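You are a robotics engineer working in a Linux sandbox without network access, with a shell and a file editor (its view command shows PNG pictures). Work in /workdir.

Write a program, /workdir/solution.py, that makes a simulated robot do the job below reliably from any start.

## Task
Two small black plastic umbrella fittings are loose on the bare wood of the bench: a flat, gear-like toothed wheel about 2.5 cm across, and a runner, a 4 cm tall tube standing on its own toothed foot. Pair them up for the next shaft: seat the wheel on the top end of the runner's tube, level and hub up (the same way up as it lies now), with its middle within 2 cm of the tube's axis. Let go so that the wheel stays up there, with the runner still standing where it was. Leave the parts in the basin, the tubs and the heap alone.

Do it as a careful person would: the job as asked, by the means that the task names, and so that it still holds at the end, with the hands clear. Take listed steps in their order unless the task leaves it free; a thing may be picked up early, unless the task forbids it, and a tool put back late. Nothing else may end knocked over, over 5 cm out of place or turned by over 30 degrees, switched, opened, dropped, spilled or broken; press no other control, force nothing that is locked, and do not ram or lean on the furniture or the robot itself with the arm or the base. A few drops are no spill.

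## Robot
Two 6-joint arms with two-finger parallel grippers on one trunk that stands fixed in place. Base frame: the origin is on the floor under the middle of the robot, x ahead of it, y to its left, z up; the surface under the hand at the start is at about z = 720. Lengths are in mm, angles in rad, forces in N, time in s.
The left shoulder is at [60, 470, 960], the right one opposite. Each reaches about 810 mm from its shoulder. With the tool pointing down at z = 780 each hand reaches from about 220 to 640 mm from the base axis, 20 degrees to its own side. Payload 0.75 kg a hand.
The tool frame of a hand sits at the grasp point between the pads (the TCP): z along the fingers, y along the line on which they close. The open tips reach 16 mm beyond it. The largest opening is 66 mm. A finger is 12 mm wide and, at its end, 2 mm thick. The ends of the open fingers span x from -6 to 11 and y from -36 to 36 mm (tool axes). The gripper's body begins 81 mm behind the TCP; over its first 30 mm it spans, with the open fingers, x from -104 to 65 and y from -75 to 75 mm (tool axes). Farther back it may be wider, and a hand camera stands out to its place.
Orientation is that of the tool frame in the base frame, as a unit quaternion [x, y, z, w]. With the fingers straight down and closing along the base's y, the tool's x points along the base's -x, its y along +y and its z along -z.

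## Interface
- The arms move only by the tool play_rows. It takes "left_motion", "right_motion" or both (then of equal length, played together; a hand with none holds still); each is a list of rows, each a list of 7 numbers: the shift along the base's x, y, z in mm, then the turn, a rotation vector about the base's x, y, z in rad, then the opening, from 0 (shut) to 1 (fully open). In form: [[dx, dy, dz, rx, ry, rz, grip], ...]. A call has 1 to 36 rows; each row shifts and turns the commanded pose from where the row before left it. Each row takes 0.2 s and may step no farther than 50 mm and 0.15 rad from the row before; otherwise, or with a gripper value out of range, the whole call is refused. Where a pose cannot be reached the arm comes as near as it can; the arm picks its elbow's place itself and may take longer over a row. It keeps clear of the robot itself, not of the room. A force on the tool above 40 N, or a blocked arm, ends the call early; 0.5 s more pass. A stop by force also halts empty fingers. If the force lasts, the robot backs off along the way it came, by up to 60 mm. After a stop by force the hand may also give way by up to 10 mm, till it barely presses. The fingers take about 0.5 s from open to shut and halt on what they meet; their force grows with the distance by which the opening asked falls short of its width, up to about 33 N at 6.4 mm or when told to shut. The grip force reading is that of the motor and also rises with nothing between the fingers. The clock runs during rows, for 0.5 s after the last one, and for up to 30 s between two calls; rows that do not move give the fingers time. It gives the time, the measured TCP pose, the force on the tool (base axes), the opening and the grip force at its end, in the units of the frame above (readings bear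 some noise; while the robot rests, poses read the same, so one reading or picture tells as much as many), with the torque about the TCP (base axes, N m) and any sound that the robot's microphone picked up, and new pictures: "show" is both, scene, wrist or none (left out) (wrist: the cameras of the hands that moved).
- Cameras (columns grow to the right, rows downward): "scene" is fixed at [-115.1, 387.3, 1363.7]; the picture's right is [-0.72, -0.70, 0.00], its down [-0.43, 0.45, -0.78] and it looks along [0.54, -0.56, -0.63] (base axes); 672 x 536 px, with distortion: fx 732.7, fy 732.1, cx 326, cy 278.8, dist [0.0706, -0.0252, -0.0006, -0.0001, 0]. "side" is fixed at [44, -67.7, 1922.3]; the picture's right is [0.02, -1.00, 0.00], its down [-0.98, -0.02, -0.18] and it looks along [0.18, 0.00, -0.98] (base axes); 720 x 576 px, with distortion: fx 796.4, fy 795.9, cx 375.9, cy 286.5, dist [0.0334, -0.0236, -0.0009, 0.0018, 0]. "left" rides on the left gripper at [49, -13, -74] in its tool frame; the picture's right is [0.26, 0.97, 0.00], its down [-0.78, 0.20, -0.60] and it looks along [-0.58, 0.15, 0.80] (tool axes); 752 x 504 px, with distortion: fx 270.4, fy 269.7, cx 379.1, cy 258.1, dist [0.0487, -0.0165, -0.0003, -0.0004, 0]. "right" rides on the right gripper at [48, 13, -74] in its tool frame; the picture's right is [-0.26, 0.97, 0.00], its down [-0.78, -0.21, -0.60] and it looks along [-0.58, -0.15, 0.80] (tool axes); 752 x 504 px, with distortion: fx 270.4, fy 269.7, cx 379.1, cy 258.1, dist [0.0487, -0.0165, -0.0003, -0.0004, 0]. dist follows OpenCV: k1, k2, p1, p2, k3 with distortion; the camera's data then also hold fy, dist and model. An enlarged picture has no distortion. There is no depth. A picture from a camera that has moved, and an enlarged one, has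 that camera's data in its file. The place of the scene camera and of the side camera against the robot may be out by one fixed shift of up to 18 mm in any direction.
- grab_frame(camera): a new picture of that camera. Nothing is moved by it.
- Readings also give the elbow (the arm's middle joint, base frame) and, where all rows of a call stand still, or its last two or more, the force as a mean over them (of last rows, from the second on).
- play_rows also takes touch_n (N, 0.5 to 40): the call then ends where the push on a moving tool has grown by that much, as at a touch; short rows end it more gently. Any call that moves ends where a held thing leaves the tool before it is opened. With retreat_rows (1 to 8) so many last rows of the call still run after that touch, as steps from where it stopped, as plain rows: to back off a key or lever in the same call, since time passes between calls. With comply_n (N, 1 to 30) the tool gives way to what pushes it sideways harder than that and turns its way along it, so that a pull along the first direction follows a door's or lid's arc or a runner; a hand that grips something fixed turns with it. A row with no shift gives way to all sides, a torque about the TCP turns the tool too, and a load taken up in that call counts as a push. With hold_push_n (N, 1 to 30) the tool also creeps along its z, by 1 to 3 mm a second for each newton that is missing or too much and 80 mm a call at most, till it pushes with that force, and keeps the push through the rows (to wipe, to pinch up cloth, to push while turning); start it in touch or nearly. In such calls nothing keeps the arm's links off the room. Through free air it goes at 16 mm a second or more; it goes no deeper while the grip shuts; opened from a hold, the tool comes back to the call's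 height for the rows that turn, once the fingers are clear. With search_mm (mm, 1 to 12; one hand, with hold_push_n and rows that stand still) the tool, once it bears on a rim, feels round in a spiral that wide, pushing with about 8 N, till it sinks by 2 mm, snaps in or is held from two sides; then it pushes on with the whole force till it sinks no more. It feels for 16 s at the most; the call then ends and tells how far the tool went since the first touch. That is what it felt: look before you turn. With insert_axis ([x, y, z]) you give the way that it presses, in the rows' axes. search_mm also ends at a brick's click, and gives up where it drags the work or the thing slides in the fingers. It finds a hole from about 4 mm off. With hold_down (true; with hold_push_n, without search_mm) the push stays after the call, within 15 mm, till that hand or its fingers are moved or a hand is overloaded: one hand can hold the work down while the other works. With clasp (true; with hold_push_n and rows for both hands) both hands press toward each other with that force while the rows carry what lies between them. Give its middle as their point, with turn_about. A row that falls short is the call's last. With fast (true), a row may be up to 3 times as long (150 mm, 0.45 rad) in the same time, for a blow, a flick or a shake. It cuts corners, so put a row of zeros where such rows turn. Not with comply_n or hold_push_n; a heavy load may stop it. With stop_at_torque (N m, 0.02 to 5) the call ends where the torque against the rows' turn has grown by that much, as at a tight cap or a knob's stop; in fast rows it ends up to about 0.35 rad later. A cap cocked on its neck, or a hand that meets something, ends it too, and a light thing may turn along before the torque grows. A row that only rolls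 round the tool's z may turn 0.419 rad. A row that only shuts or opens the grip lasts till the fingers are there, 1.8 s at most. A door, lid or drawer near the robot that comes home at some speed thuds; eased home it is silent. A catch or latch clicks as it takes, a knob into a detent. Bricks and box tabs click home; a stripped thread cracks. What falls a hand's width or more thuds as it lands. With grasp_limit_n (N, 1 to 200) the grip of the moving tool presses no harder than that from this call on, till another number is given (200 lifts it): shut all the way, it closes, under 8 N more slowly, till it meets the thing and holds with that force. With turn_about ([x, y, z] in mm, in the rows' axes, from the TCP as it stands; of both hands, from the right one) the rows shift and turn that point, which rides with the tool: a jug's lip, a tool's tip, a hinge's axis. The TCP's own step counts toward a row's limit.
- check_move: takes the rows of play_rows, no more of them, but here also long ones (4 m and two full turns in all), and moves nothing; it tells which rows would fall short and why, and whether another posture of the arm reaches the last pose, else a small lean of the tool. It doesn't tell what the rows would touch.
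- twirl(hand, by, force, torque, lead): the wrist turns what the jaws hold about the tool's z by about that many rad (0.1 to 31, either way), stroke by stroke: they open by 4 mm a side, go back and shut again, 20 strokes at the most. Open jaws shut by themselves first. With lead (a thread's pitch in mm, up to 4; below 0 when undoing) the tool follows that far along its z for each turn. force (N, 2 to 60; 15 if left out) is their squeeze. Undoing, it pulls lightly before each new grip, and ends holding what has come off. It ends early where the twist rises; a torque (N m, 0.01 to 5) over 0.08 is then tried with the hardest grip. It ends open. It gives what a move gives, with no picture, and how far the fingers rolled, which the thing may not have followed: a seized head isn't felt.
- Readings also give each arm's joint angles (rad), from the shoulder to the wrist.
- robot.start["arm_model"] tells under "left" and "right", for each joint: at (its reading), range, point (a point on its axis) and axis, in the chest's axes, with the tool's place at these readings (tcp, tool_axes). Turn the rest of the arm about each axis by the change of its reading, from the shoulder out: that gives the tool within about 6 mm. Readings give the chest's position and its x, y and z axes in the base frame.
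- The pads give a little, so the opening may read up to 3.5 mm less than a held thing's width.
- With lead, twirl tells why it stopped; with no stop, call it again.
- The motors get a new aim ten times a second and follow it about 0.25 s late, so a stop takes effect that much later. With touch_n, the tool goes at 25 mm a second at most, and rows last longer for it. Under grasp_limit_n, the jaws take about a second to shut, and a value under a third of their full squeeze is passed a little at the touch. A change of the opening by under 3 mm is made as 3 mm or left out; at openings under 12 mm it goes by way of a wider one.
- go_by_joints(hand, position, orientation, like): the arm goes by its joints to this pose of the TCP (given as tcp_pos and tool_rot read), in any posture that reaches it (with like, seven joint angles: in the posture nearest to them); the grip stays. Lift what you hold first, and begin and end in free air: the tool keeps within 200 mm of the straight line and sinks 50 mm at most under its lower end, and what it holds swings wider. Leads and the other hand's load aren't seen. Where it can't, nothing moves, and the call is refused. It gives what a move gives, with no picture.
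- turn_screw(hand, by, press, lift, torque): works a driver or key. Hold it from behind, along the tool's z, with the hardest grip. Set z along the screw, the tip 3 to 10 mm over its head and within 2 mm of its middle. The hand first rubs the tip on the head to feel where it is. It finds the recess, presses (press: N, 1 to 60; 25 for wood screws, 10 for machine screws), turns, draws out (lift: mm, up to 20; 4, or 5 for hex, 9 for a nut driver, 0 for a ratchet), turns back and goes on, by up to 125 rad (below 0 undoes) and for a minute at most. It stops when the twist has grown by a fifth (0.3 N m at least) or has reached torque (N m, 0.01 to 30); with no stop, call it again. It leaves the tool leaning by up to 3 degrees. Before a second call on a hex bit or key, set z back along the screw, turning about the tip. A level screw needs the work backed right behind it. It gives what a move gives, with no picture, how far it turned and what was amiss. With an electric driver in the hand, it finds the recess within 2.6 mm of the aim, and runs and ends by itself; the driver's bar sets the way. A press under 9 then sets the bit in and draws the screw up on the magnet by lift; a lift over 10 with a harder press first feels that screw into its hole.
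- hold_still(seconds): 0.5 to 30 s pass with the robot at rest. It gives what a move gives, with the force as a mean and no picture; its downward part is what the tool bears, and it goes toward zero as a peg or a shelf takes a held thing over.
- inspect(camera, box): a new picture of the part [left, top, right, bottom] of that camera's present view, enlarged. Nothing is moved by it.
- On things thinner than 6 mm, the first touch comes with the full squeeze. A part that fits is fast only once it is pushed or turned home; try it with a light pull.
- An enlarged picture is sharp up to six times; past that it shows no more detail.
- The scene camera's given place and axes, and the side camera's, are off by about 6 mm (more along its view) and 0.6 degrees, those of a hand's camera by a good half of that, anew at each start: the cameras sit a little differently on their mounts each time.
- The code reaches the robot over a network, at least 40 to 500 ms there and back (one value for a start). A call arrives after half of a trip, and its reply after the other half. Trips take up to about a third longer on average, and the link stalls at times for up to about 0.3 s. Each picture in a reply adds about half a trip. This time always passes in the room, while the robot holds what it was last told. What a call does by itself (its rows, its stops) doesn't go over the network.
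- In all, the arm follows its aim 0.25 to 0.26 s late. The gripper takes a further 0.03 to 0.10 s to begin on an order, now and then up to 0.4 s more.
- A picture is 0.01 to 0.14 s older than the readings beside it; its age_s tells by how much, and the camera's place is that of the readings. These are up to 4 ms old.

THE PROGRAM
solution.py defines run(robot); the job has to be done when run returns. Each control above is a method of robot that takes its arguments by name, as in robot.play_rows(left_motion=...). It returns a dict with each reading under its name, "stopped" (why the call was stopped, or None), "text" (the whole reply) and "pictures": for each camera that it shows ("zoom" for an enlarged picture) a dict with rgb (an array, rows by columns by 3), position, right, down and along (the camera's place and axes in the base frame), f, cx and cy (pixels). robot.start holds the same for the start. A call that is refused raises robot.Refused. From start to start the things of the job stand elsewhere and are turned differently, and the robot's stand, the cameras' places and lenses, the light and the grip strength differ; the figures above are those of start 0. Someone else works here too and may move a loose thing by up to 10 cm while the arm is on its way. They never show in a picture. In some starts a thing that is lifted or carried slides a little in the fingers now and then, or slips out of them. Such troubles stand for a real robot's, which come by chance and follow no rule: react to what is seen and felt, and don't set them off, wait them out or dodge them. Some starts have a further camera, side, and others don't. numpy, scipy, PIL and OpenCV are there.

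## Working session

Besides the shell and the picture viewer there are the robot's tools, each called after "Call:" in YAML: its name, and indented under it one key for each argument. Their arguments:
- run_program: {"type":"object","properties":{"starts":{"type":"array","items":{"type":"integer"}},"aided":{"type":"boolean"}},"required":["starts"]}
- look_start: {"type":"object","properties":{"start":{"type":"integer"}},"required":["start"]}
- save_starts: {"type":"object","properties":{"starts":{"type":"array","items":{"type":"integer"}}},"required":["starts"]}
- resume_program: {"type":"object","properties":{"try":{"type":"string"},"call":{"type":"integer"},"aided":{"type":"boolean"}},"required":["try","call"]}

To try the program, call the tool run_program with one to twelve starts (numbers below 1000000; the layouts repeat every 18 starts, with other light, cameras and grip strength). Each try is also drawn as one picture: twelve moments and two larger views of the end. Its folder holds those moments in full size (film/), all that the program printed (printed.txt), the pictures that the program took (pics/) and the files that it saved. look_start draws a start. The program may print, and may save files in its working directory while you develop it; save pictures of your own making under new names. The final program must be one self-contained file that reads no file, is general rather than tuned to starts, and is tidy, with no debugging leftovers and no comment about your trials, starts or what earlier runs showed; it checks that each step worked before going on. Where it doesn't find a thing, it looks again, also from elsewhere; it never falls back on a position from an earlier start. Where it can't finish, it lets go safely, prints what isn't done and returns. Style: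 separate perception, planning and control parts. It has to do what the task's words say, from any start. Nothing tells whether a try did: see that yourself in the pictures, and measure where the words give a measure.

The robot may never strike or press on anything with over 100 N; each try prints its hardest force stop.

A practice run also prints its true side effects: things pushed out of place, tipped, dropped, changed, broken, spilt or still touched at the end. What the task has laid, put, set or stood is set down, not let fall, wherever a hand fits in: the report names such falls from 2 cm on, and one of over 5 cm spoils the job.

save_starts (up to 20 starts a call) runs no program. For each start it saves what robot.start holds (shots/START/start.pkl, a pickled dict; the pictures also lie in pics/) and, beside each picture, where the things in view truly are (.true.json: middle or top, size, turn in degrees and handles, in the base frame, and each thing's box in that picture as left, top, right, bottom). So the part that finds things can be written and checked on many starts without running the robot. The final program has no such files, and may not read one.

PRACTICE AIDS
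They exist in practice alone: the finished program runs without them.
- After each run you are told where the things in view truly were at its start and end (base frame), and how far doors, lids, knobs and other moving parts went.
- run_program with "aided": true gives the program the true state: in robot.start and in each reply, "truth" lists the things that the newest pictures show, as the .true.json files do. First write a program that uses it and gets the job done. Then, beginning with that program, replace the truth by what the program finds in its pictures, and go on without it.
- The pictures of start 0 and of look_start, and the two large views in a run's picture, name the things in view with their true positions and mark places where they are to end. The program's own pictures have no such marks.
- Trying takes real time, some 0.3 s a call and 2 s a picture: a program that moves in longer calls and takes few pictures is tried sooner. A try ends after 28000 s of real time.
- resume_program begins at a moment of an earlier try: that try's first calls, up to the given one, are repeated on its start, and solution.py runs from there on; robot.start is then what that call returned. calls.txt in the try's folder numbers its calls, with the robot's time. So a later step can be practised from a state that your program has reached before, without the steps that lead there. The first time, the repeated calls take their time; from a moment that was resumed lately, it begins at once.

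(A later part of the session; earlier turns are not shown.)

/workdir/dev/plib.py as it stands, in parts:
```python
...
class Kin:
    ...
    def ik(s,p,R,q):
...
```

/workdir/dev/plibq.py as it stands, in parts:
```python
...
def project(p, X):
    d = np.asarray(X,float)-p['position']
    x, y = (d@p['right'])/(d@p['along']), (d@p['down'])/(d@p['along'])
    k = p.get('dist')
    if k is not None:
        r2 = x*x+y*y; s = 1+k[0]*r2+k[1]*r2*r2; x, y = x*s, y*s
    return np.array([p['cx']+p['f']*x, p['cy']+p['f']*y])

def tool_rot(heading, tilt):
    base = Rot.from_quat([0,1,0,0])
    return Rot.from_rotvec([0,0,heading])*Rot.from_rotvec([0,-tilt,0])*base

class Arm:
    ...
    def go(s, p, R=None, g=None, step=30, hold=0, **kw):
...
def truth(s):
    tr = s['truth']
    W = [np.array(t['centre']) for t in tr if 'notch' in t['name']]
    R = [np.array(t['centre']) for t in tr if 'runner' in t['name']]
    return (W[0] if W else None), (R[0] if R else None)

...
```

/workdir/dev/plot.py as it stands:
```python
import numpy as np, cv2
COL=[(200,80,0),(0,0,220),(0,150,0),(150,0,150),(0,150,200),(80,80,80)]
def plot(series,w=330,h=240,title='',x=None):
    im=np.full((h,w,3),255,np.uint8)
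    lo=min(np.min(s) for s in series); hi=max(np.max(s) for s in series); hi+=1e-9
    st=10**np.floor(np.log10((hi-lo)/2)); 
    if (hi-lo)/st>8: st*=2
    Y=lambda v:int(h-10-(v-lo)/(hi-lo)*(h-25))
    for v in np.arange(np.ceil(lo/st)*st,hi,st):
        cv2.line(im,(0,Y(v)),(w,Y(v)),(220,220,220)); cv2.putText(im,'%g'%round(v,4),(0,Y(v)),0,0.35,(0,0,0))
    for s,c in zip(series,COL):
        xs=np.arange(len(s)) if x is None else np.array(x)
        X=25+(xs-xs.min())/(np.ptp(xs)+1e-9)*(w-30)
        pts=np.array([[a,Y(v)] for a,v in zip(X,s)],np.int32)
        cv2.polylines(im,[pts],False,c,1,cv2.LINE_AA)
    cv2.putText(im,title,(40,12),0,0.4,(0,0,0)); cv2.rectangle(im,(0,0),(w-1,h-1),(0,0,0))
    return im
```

View /workdir/dev/a.png

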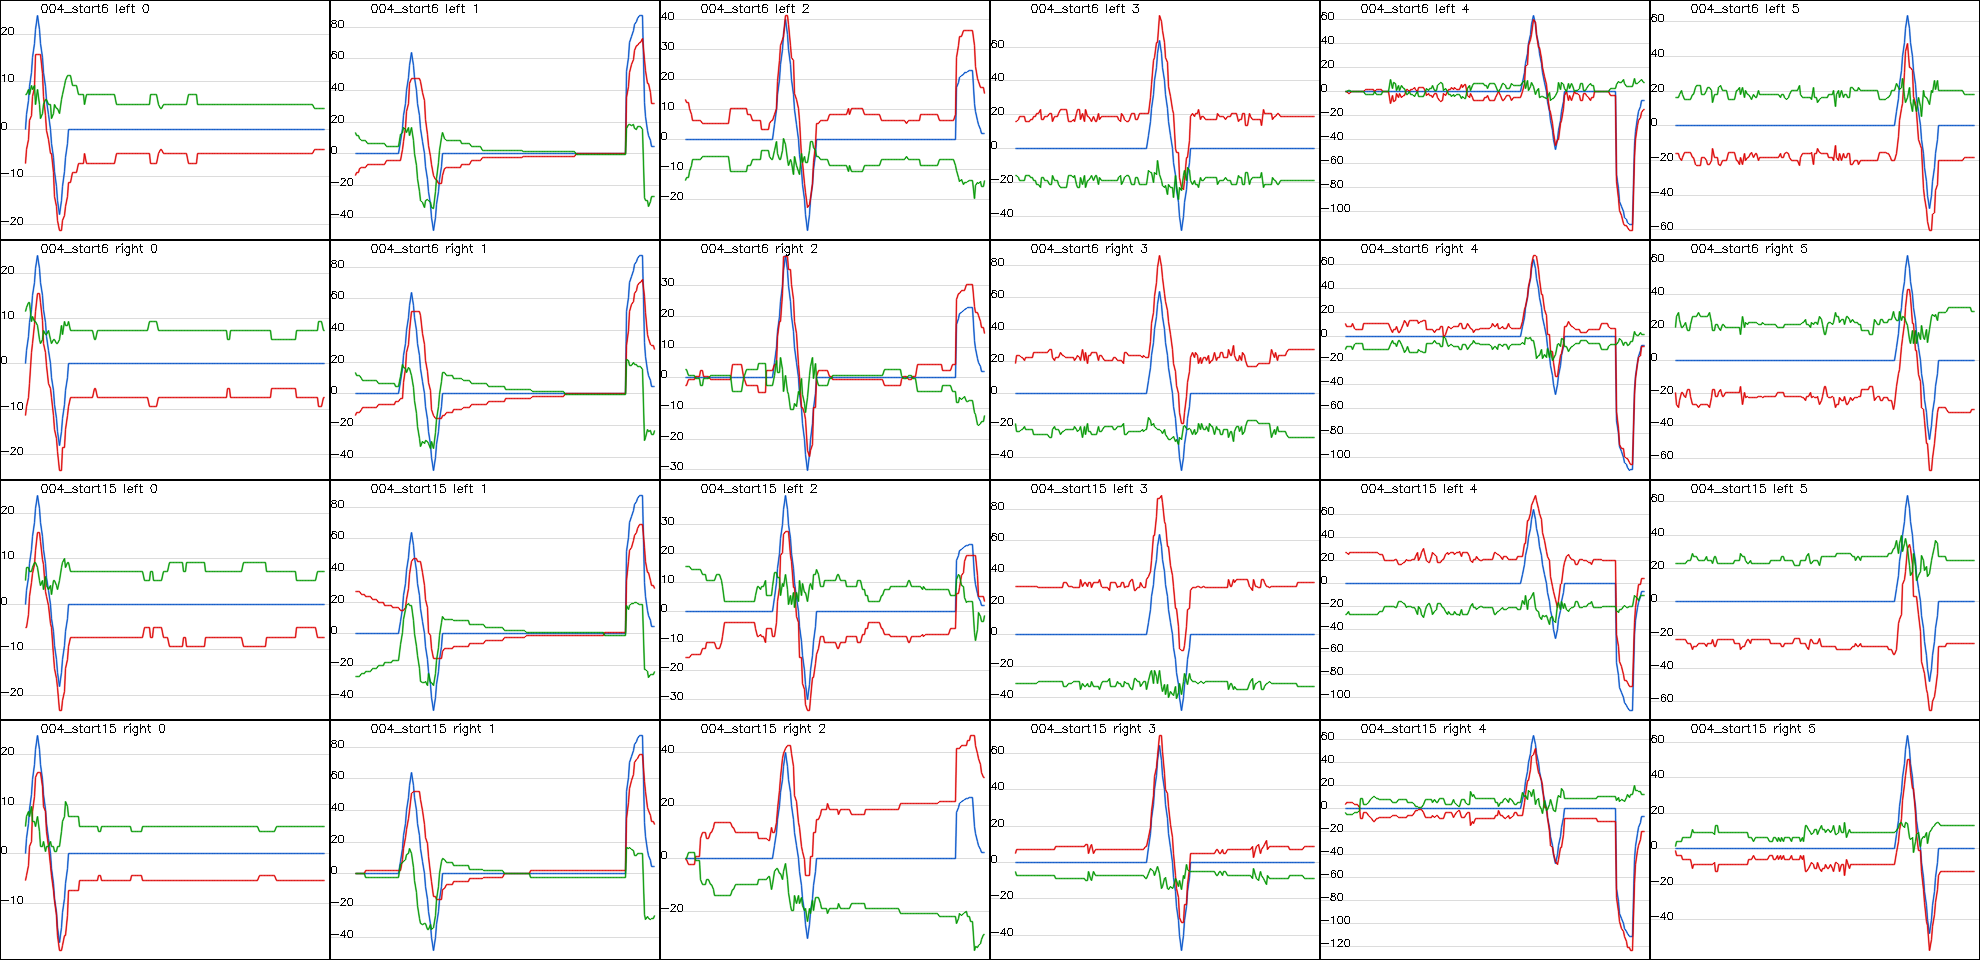

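```bash
cd /workdir; cat > dev/p3.py <<'EOF'
def blob(pic, X):
    u = project(pic, X); rgb = pic['rgb'].astype(np.float32)
    v = cv2.GaussianBlur(rgb[:,:,0],(0,0),1)
    m = (v < 0.5*np.percentile(v,75)).astype(np.uint8)
    m = cv2.morphologyEx(m, cv2.MORPH_OPEN, np.ones((5,5),np.uint8))
    n, lab, st, c = cv2.connectedComponentsWithStats(m)
    ok = [i for i in range(1,n) if 60 < st[i,4] < 9000]
    if not ok: return u
    i = min(ok, key=lambda i: np.linalg.norm(c[i]-u))
    return c[i] if np.linalg.norm(c[i]-u) < 50 else u

def zoom_px(robot, cam, u, w, W=752, H=504):
    h = w*H/W
    l = int(np.clip(u[0]-w, 0, W-2*w-1)); t = int(np.clip(u[1]-h, 0, H-2*h-1))
    return robot.inspect(camera=cam, box=[l, t, int(l+2*w), int(t+2*h)])

def run(robot):
    s = robot.start
    W, R = truth(s)
    out = []
    for h, sg, X, name in (('left',1,W,'wheel'),('right',-1,R,'runner')):
        a = Arm(robot,h); home=(a.p.copy(),a.R)
        sh = np.array([60,470.*sg])
        hd0 = np.arctan2(*(X[:2]-sh)[::-1])
        for tilt, dh, back, z in [(0,0,0,830),(0,0,-40,830),(10,0,10,800),(25,0,20,790),(25,0.5,40,780),(40,0,50,775),(50,0,60,775),(50,-0.4,100,775)]:
            hd=hd0+dh
            Rt = tool_rot(hd, np.radians(tilt))
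            if a.p[2]>850: a.go([X[0]-back*np.cos(hd),X[1]-back*np.sin(hd),850], Rt)
            r = a.go([X[0]-back*np.cos(hd),X[1]-back*np.sin(hd),z], Rt, show='wrist', hold=2)
            p = r['pictures'][h]
            d = (X-p['position'])@p['along']
            z = zoom_px(robot,h,blob(p,X), max(63, 270*(22 if name=='wheel' else 42)/d))
            out.append(dict(name=name, X=X, full=p, zoom=z['pictures']['zoom'], tcp=r[h+'_tcp_pos'], rot=r[h+'_tool_rot'], h=h))
        a.go(a.p+[0,0,80]); a.go(*home)
    pickle.dump(out, open('probe.pkl','wb'))
EOF
cat dev/plibq.py dev/p3.py > solution.py
```

```text
(no output)
```

Call:
run_program:
  starts: [10]
  aided: true

```text
start 10: the program ran to its end; ended at 45 s after 38 calls; force stops 0; side effects: none; picture: runs/005_start10/film.png
truly, at the start (base frame, mm): fallen notch middle [338.0, 159.0, 726.0], turned -178.0 degrees; upright runner in the heap middle [336.0, -41.0, 742.0], turned -137.0 degrees; spare end of the tie wire of the set middle [402.0, 410.0, 721.0], turned 5.0 degrees; stretcher middle [528.0, -61.0, 721.0], turned to 0.0 degrees (shut 0.0, open 165.0); stretcher middle [546.0, -65.0, 721.0], turned to 0.0 degrees (shut 0.0, open 165.0); stretcher middle [562.0, -69.0, 721.0], turned to 0.0 degrees (shut 0.0, open 165.0); umbrella rib middle [525.0, 83.0, 721.0], turned -90.0 degrees; stretcher middle [580.0, -61.0, 721.0], turned to 0.0 degrees (shut 0.0, open 165.0); umbrella handle middle [687.0, 340.0, 732.0], turned -177.0 degrees; umbrella rib middle [543.0, 79.0, 721.0], turned -90.0 degrees; stretcher middle [596.0, -65.0, 721.0], turned to 0.0 degrees (shut 0.0, open 165.0); umbrella rib middle [559.0, 75.0, 721.0], turned -90.0 degrees; stretcher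 middle [614.0, -69.0, 721.0], turned to 0.0 degrees (shut 0.0, open 165.0); umbrella rib middle [577.0, 83.0, 721.0], turned -90.0 degrees; stretcher middle [630.0, -61.0, 721.0], turned to 0.0 degrees (shut 0.0, open 165.0); umbrella rib middle [593.0, 79.0, 721.0], turned -90.0 degrees
truly, at the end (base frame, mm): fallen notch middle [311.0, 208.0, 726.0], turned 156.0 degrees; upright runner in the heap middle [336.0, -41.0, 742.0], turned -137.0 degrees; stretcher middle [528.0, -61.0, 721.0], turned to 0.0 degrees (shut 0.0, open 165.0); stretcher middle [546.0, -65.0, 721.0], turned to 0.0 degrees (shut 0.0, open 165.0); umbrella rib middle [525.0, 83.0, 721.0], turned -90.0 degrees; stretcher middle [562.0, -69.0, 721.0], turned to 0.0 degrees (shut 0.0, open 165.0); umbrella rib middle [543.0, 79.0, 721.0], turned -90.0 degrees; stretcher middle [580.0, -61.0, 721.0], turned to 0.0 degrees (shut 0.0, open 165.0); umbrella rib middle [559.0, 75.0, 721.0], turned -90.0 degrees; stretcher middle [596.0, -65.0, 721.0], turned to 0.0 degrees (shut 0.0, open 165.0); umbrella rib middle [577.0, 83.0, 721.0], turned -90.0 degrees; stretcher middle [614.0, -69.0, 721.0], turned to 0.0 degrees (shut 0.0, open 165.0); umbrella rib middle [593.0, 79.0, 721.0], turned -90.0 degrees; stretcher middle [630.0, -61.0, 721.0], turned to 0.0 degrees (shut 0.0, open 165.0); umbrella rib middle [611.0, 75.0, 721.0], turned -90.0 degrees; stretcher middle [648.0, -65.0, 721.0], turned to 0.0 degrees (shut 0.0, open 165.0)
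truly, parts that move: stretcher turns from 0 (shut) to 165 (open) degrees: 0 at the start, 0 to 0 on the way, 0 at the end; stretcher turns from 0 (shut) to 165 (open) degrees: 0 at the start, 0 to 0 on the way, 0 at the end; stretcher turns from 0 (shut) to 165 (open) degrees: 0 at the start, 0 to 0 on the way, 0 at the end; stretcher turns from 0 (shut) to 165 (open) degrees: 0 at the start, 0 to 0 on the way, 0 at the end; stretcher turns from 0 (shut) to 165 (open) degrees: 0 at the start, 0 to 0 on the way, 0 at the end; stretcher turns from 0 (shut) to 165 (open) degrees: 0 at the start, 0 to 0 on the way, 0 at the end; stretcher turns from 0 (shut) to 165 (open) degrees: 0 at the start, 0 to 0 on the way, 0 at the end; spare end of the tie wire of the set turns from -130 (shut) to 130 (open) degrees: -0 at the start, -0 to -0 on the way, -0 at the end
```

```bash
cd /workdir; python3 -c "
import pickle,numpy as np,cv2,glob
o=pickle.load(open(sorted(glob.glob('runs/*_start10/probe.pkl'))[-1],'rb'))
g=lambda im:(255*(im[:,:,::-1]/255.)**0.6).astype(np.uint8)
ims=[g(cv2.resize(r['zoom']['rgb'],(752,504))[:,126:626]) for r in o]
cv2.imwrite('dev/a.png',np.vstack([np.hstack(ims[:4]),np.hstack(ims[4:8])]))
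cv2.imwrite('dev/b.png',np.vstack([np.hstack(ims[8:12]),np.hstack(ims[12:])]))
"
```

```text
(no output)
```

View /workdir/dev/a.png

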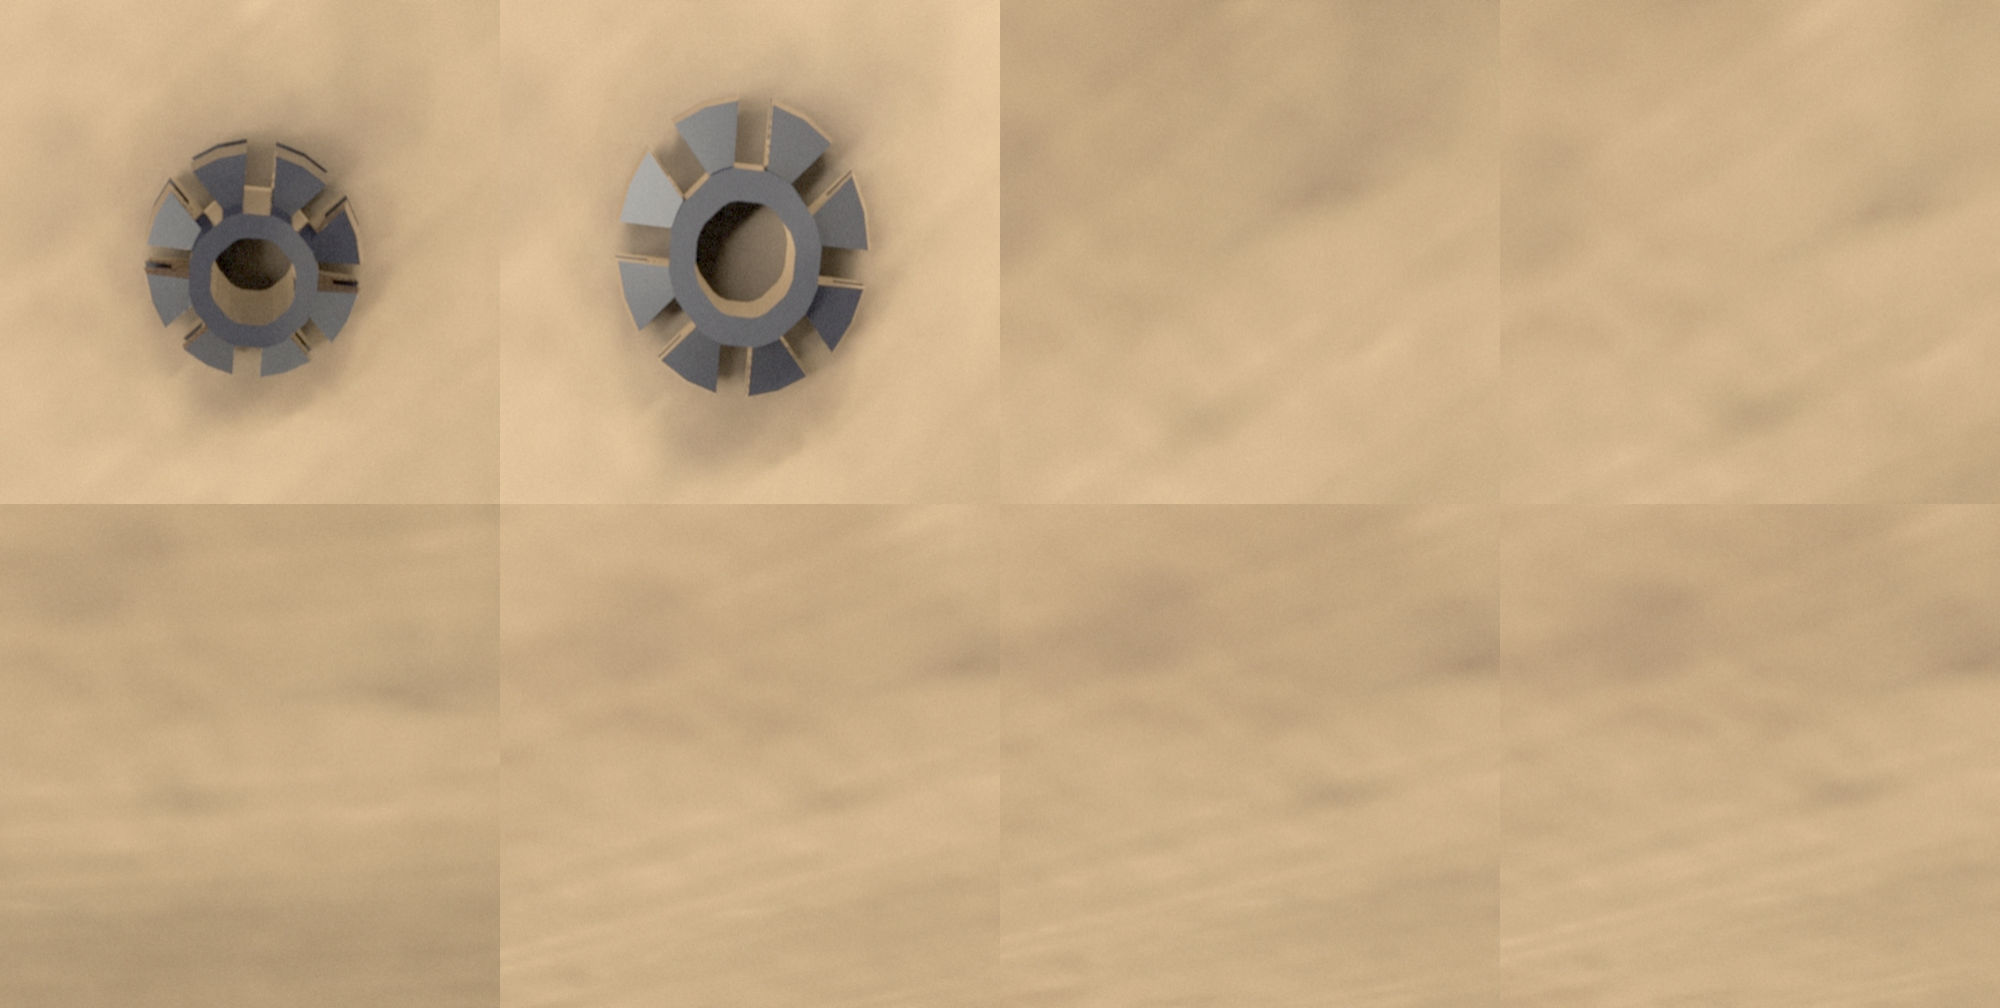

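View /workdir/dev/b.png

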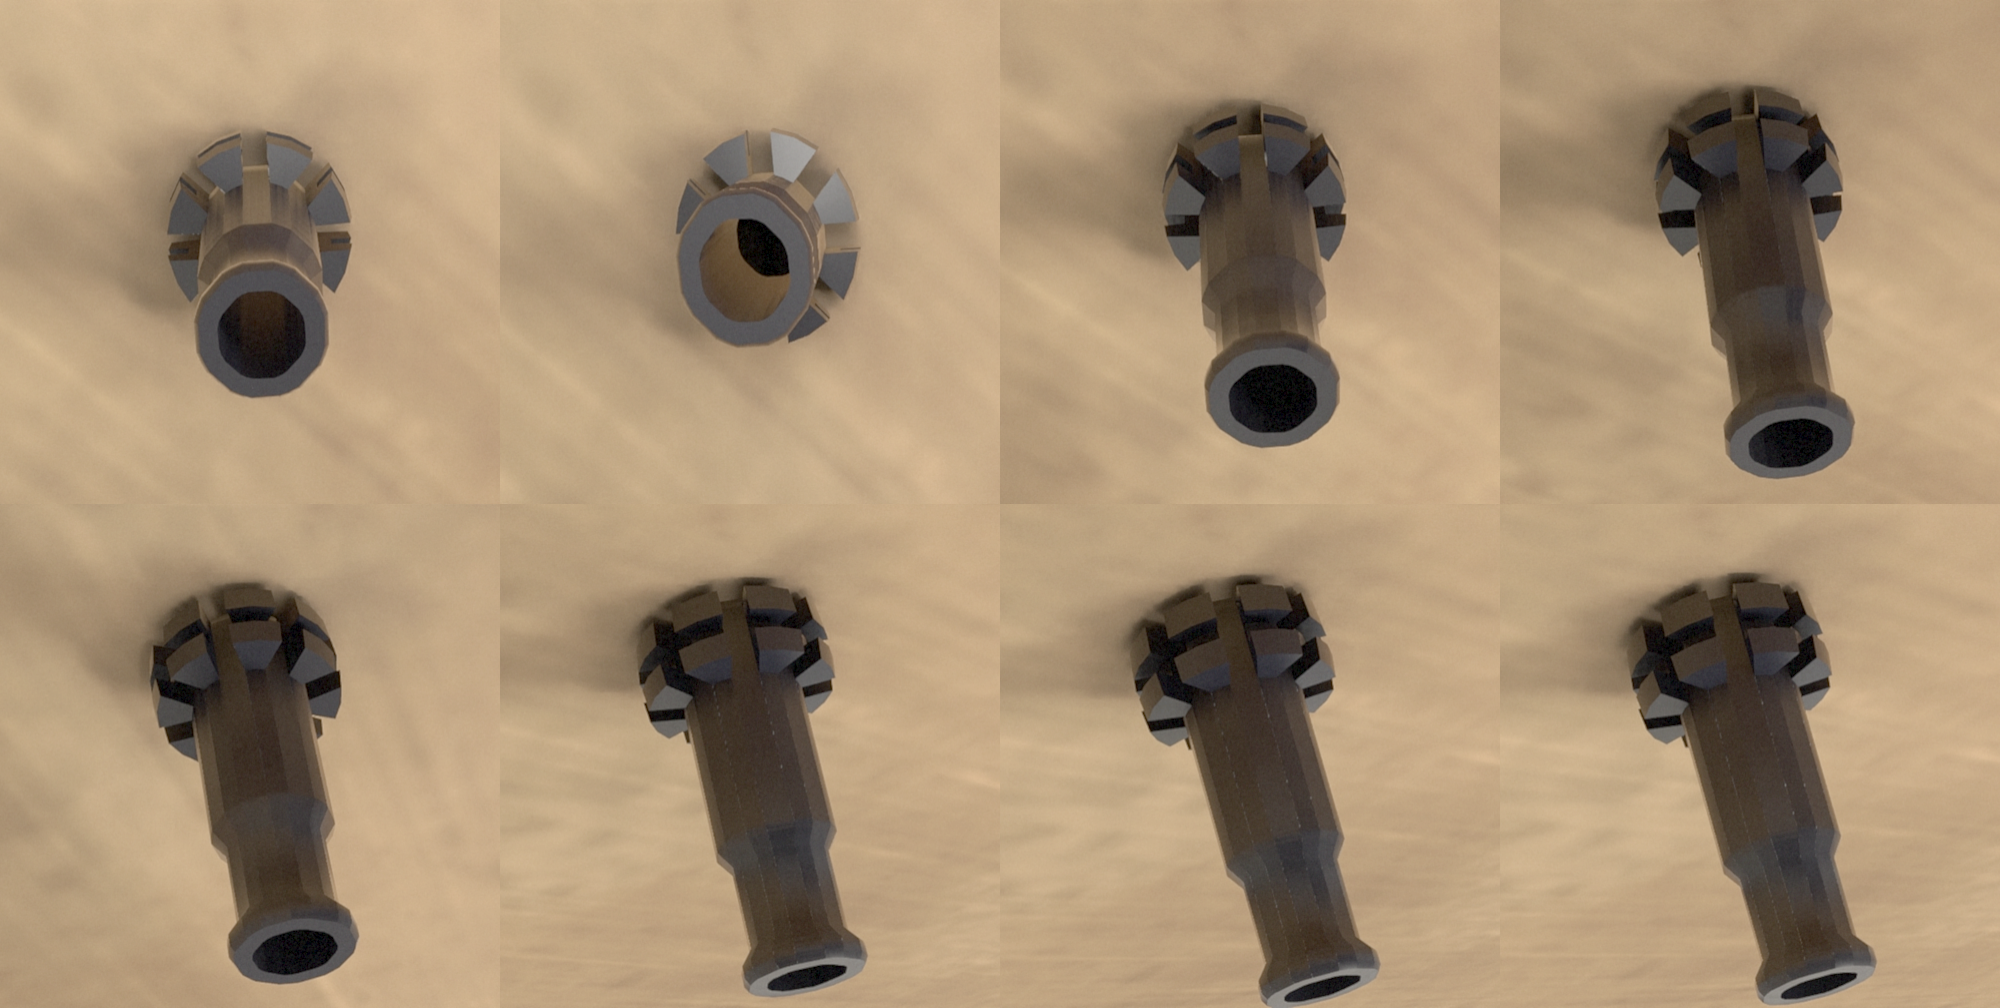

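```bash
cd /workdir; sed -i "s/            p = r\['pictures'\]\[h\]/            p = r['pictures'][h]\n            T = truth(r)[0 if name=='wheel' else 1]\n            if T is not None: X = T/" dev/p3.py; sed -i "s/(0,0,0,830),(0,0,-40,830),(10,0,10,800),(25,0,20,790),(25,0.5,40,780),(40,0,50,775),(50,0,60,775),(50,-0.4,100,775)/(0,0,-30,810),(0,0,0,790),(10,0,10,790),(20,0,20,780),(25,0.5,30,770),(35,0,30,770),(45,0,40,770),(45,-0.4,60,765)/" dev/p3.py;  cat dev/plibq.py dev/p3.py > solution.py
```

```text
(no output)
```

Call:
run_program:
  starts: [12]
  aided: true

```text
start 12: the program ran to its end; ended at 45 s after 38 calls; force stops 0; side effects: none; picture: runs/006_start12/film.png
truly, at the start (base frame, mm): fallen notch middle [424.0, 80.0, 726.0], turned 111.0 degrees; upright runner in the heap middle [499.0, -180.0, 742.0], turned 51.0 degrees; stretcher middle [578.0, -111.0, 721.0], turned to 0.0 degrees (shut 0.0, open 165.0); stretcher middle [596.0, -115.0, 721.0], turned to 0.0 degrees (shut 0.0, open 165.0); stretcher middle [612.0, -119.0, 721.0], turned to 0.0 degrees (shut 0.0, open 165.0); stretcher middle [630.0, -111.0, 721.0], turned to 0.0 degrees (shut 0.0, open 165.0); umbrella rib middle [575.0, 33.0, 721.0], turned -90.0 degrees; stretcher middle [646.0, -115.0, 721.0], turned to 0.0 degrees (shut 0.0, open 165.0); umbrella rib middle [593.0, 29.0, 721.0], turned -90.0 degrees; stretcher middle [664.0, -119.0, 721.0], turned to 0.0 degrees (shut 0.0, open 165.0); umbrella rib middle [609.0, 25.0, 721.0], turned -90.0 degrees; umbrella rib middle [627.0, 33.0, 721.0], turned -90.0 degrees; stretcher middle [680.0, -111.0, 721.0], turned to 0.0 degrees (shut 0.0, open 165.0); umbrella rib middle [643.0, 29.0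, 721.0], turned -90.0 degrees; stretcher middle [698.0, -115.0, 721.0], turned to 0.0 degrees (shut 0.0, open 165.0); umbrella rib middle [661.0, 25.0, 721.0], turned -90.0 degrees
truly, at the end (base frame, mm): fallen notch middle [424.0, 80.0, 726.0], turned 111.0 degrees; upright runner in the heap middle [499.0, -180.0, 742.0], turned 51.0 degrees; stretcher middle [578.0, -111.0, 721.0], turned to 0.0 degrees (shut 0.0, open 165.0); stretcher middle [596.0, -115.0, 721.0], turned to 0.0 degrees (shut 0.0, open 165.0); stretcher middle [612.0, -119.0, 721.0], turned to 0.0 degrees (shut 0.0, open 165.0); umbrella rib middle [575.0, 33.0, 721.0], turned -90.0 degrees; stretcher middle [630.0, -111.0, 721.0], turned to 0.0 degrees (shut 0.0, open 165.0); umbrella rib middle [593.0, 29.0, 721.0], turned -90.0 degrees; stretcher middle [646.0, -115.0, 721.0], turned to 0.0 degrees (shut 0.0, open 165.0); umbrella rib middle [609.0, 25.0, 721.0], turned -90.0 degrees; stretcher middle [664.0, -119.0, 721.0], turned to 0.0 degrees (shut 0.0, open 165.0); umbrella rib middle [627.0, 33.0, 721.0], turned -90.0 degrees; stretcher middle [680.0, -111.0, 721.0], turned to 0.0 degrees (shut 0.0, open 165.0); umbrella rib middle [643.0, 29.0, 721.0], turned -90.0 degrees; stretcher middle [698.0, -115.0, 721.0], turned to 0.0 degrees (shut 0.0, open 165.0); umbrella rib middle [661.0, 25.0, 721.0], turned -90.0 degrees
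truly, parts that move: stretcher turns from 0 (shut) to 165 (open) degrees: 0 at the start, 0 to 0 on the way, 0 at the end; stretcher turns from 0 (shut) to 165 (open) degrees: 0 at the start, 0 to 0 on the way, 0 at the end; stretcher turns from 0 (shut) to 165 (open) degrees: 0 at the start, 0 to 0 on the way, 0 at the end; stretcher turns from 0 (shut) to 165 (open) degrees: 0 at the start, 0 to 0 on the way, 0 at the end; stretcher turns from 0 (shut) to 165 (open) degrees: 0 at the start, 0 to 0 on the way, 0 at the end; stretcher turns from 0 (shut) to 165 (open) degrees: 0 at the start, 0 to 0 on the way, 0 at the end; stretcher turns from 0 (shut) to 165 (open) degrees: 0 at the start, 0 to 0 on the way, 0 at the end; stretcher turns from 0 (shut) to 165 (open) degrees: 0 at the start, 0 to 0 on the way, 0 at the end
```

```bash
cd /workdir; python3 -c "
import pickle,numpy as np,cv2,glob
o=pickle.load(open(sorted(glob.glob('runs/*_start12/probe.pkl'))[-1],'rb'))
g=lambda im:(255*(im[::-1,::-1,::-1]/255.)**0.6).astype(np.uint8)
ims=[g(cv2.resize(r['zoom']['rgb'],(752,504))[42:462,166:586]) for r in o]
cv2.imwrite('dev/a.png',np.vstack([np.hstack(ims[:4]),np.hstack(ims[4:8])]))
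"
```

```text
(no output)
```

View /workdir/dev/a.png

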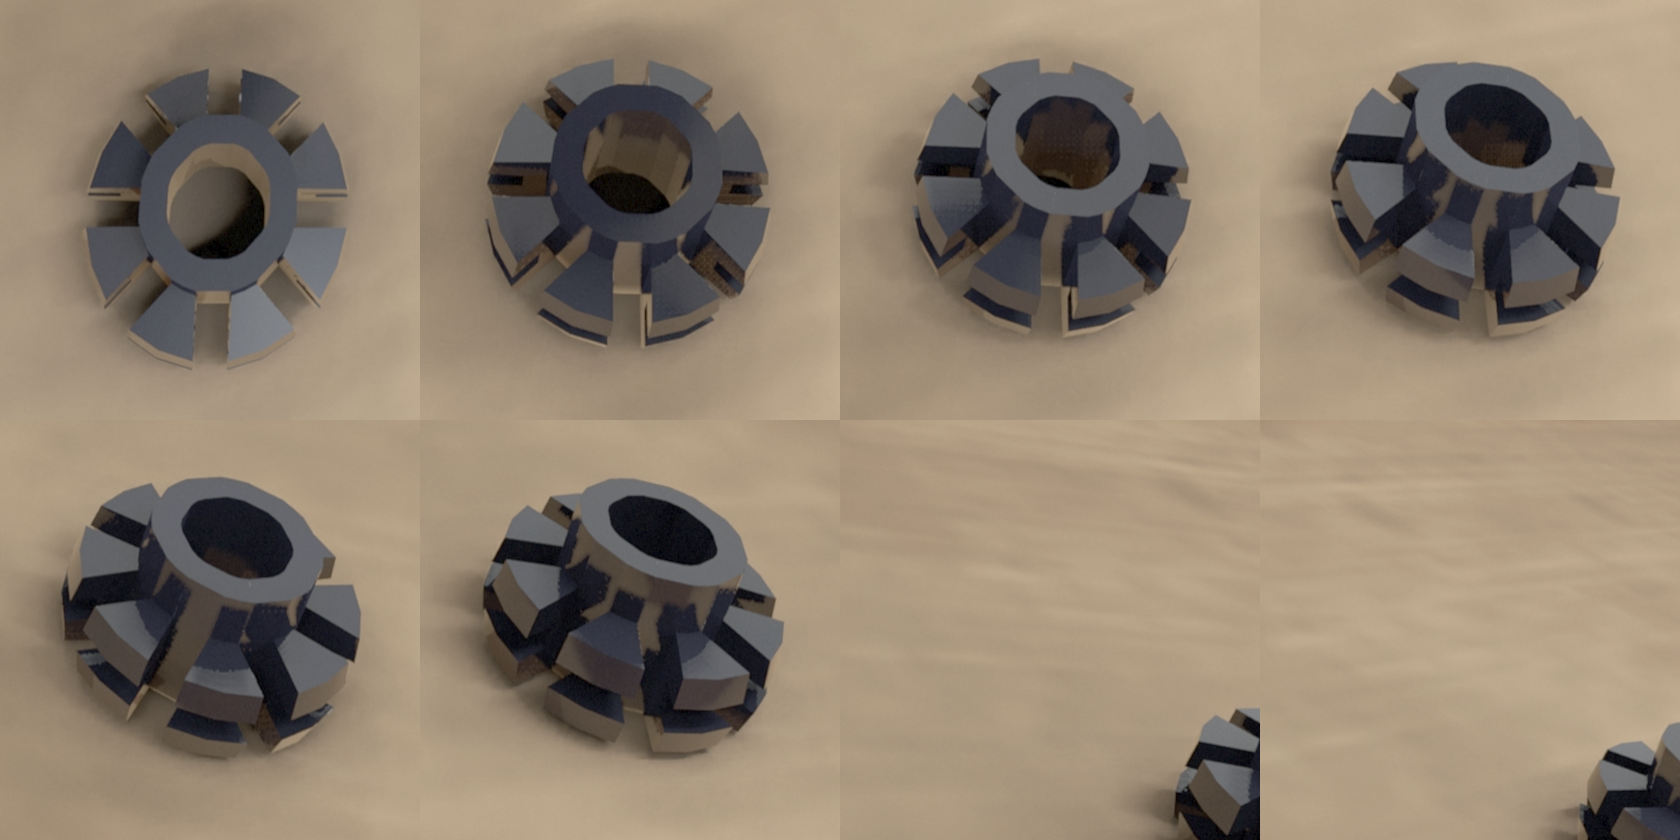

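```bash
cd /workdir; cat > dev/an2.py <<'EOF'
exec(open('dev/plib.py').read()); exec(open('dev/plot.py').read())
rows=[]
for run,h in [('004_start6','left'),('004_start15','right')]:
    am,s,log=pickle.load(open(f'runs/{run}/probe.pkl','rb'))
    k=Kin(s,h); L=[l for l in log if l['h']==h]
    qc=[];qr=[]
    for l in L:
        q=np.array(l['r'][h+'_joint angles'])[k.idx]
        qr.append(k.ik(np.array(l['r'][h+'_tcp_pos']),Rot.from_quat(l['r'][h+'_tool_rot']),q))
        qc.append(k.ik(l['p'],Rot.from_quat(l['R']),q))
    qc=np.array(qc);qr=np.array(qr); e=(qc-qr)*1000
    rows.append(np.hstack([plot([e[:,j]],title=f'{run} {h} {j} err') for j in range(6)]))
    for j in range(6): print(j,np.round(e[28*j:28*j+29,j]).astype(int))
    print('z', np.round(e[-19:,[1,2,4]]).astype(int).T)
cv2.imwrite('dev/a.png',np.vstack(rows))
EOF
python3 dev/an2.py
```

```text
0 [ 7  6  9  8  8  9 10  6  9  6  4  3  6  6  7  5  6  3  3  6  5  5  4  7  7 10 10 12 11]
1 [  5  12  13  17  15  12  15  11  17   9   0  -9 -17 -23 -30 -31 -32 -30 -29 -29 -31 -34 -34 -22 -14  -6   1   9  13]
2 [ -8  -6   0  -4  -6  -6  -1   0  -4  -7  -8  -5  -8  -9  -6 -10  -9 -10  -4  -8  -9  -7  -6  -5  -3  -3  -2  -4  -4]
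3 [-20 -13 -16 -13 -20 -13 -18  -6 -17 -20 -23 -22 -21 -27 -21 -23 -21 -28 -18 -22 -28 -23 -25 -14 -12 -17 -11 -14 -18]
4 [ 2  9 10  2 10  3  3  8  5 -1  3  4 -5 -4 -3 -4 -2 -4  0 -6 -5 -4 -5  0  7  1  9  9  5]
5 [18 24 23 23 22 27 16 16 16 22 13  9 17 14  9 15  9  2 19 15 19 15 14 22 19 28 21 25 21]
z [[ 17  18  19  17  17  16  15  18  17  17  16 -29 -30 -30 -33 -31 -28 -27 -27]
 [-12 -13 -15 -14 -14 -14 -14 -15 -14 -14 -14 -19 -15 -12 -14 -15 -16 -16 -14]
 [  8   8   9   8  11   7   5   6   4   4   4  10   7   4   8   8  11  10   7]]
0 [ 6  8  7  8  9  7  7  7  8  4  1  2  1  1  2  2  2  1  1  0  0  1  2  5  6  7 10  9  8]
1 [ -4   4   7   8   9  10  13  14  11   3  -6 -14 -21 -28 -31 -32 -31 -32 -37 -36 -33 -35 -34 -26 -17 -10  -2   6  10]
2 [-11  -5  -3   1  -4  -4  -6  -3  -1  -7 -13 -16 -18 -18 -14 -15 -11 -17 -14 -17 -18 -20 -25 -18 -20 -15 -20 -16 -15]
3 [ -9  -7  -5  -4  -5  -5  -6  -3  -5 -15 -12 -10  -7 -15 -15 -10 -16 -13 -11  -9 -12 -13 -16  -8  -9  -3  -3  -5  -4]
4 [ 7 15 13 12 10 17 12 13 17  6  4  8  5  0 -4  6 -1 -2  5  6  2 -2 -3 10 14 12 21 13 10]
5 [10 11 14 14 15 13 11 17 15  7  6  7 -2  3  9  8  1  3  6  8  9  2  9 14 13 13 16 17 17]
z [[ 18  15  16  14  15  12  11  12  13  12  11 -28 -30 -28 -29 -29 -29 -27 -28]
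 [-24 -22 -22 -20 -22 -21 -20 -21 -23 -21 -22 -32 -32 -32 -33 -30 -29 -30 -28]
 [  9  10   9   6  10   8   8  12  12  10  10  19  16  15  16  13  12  14  12]]
```

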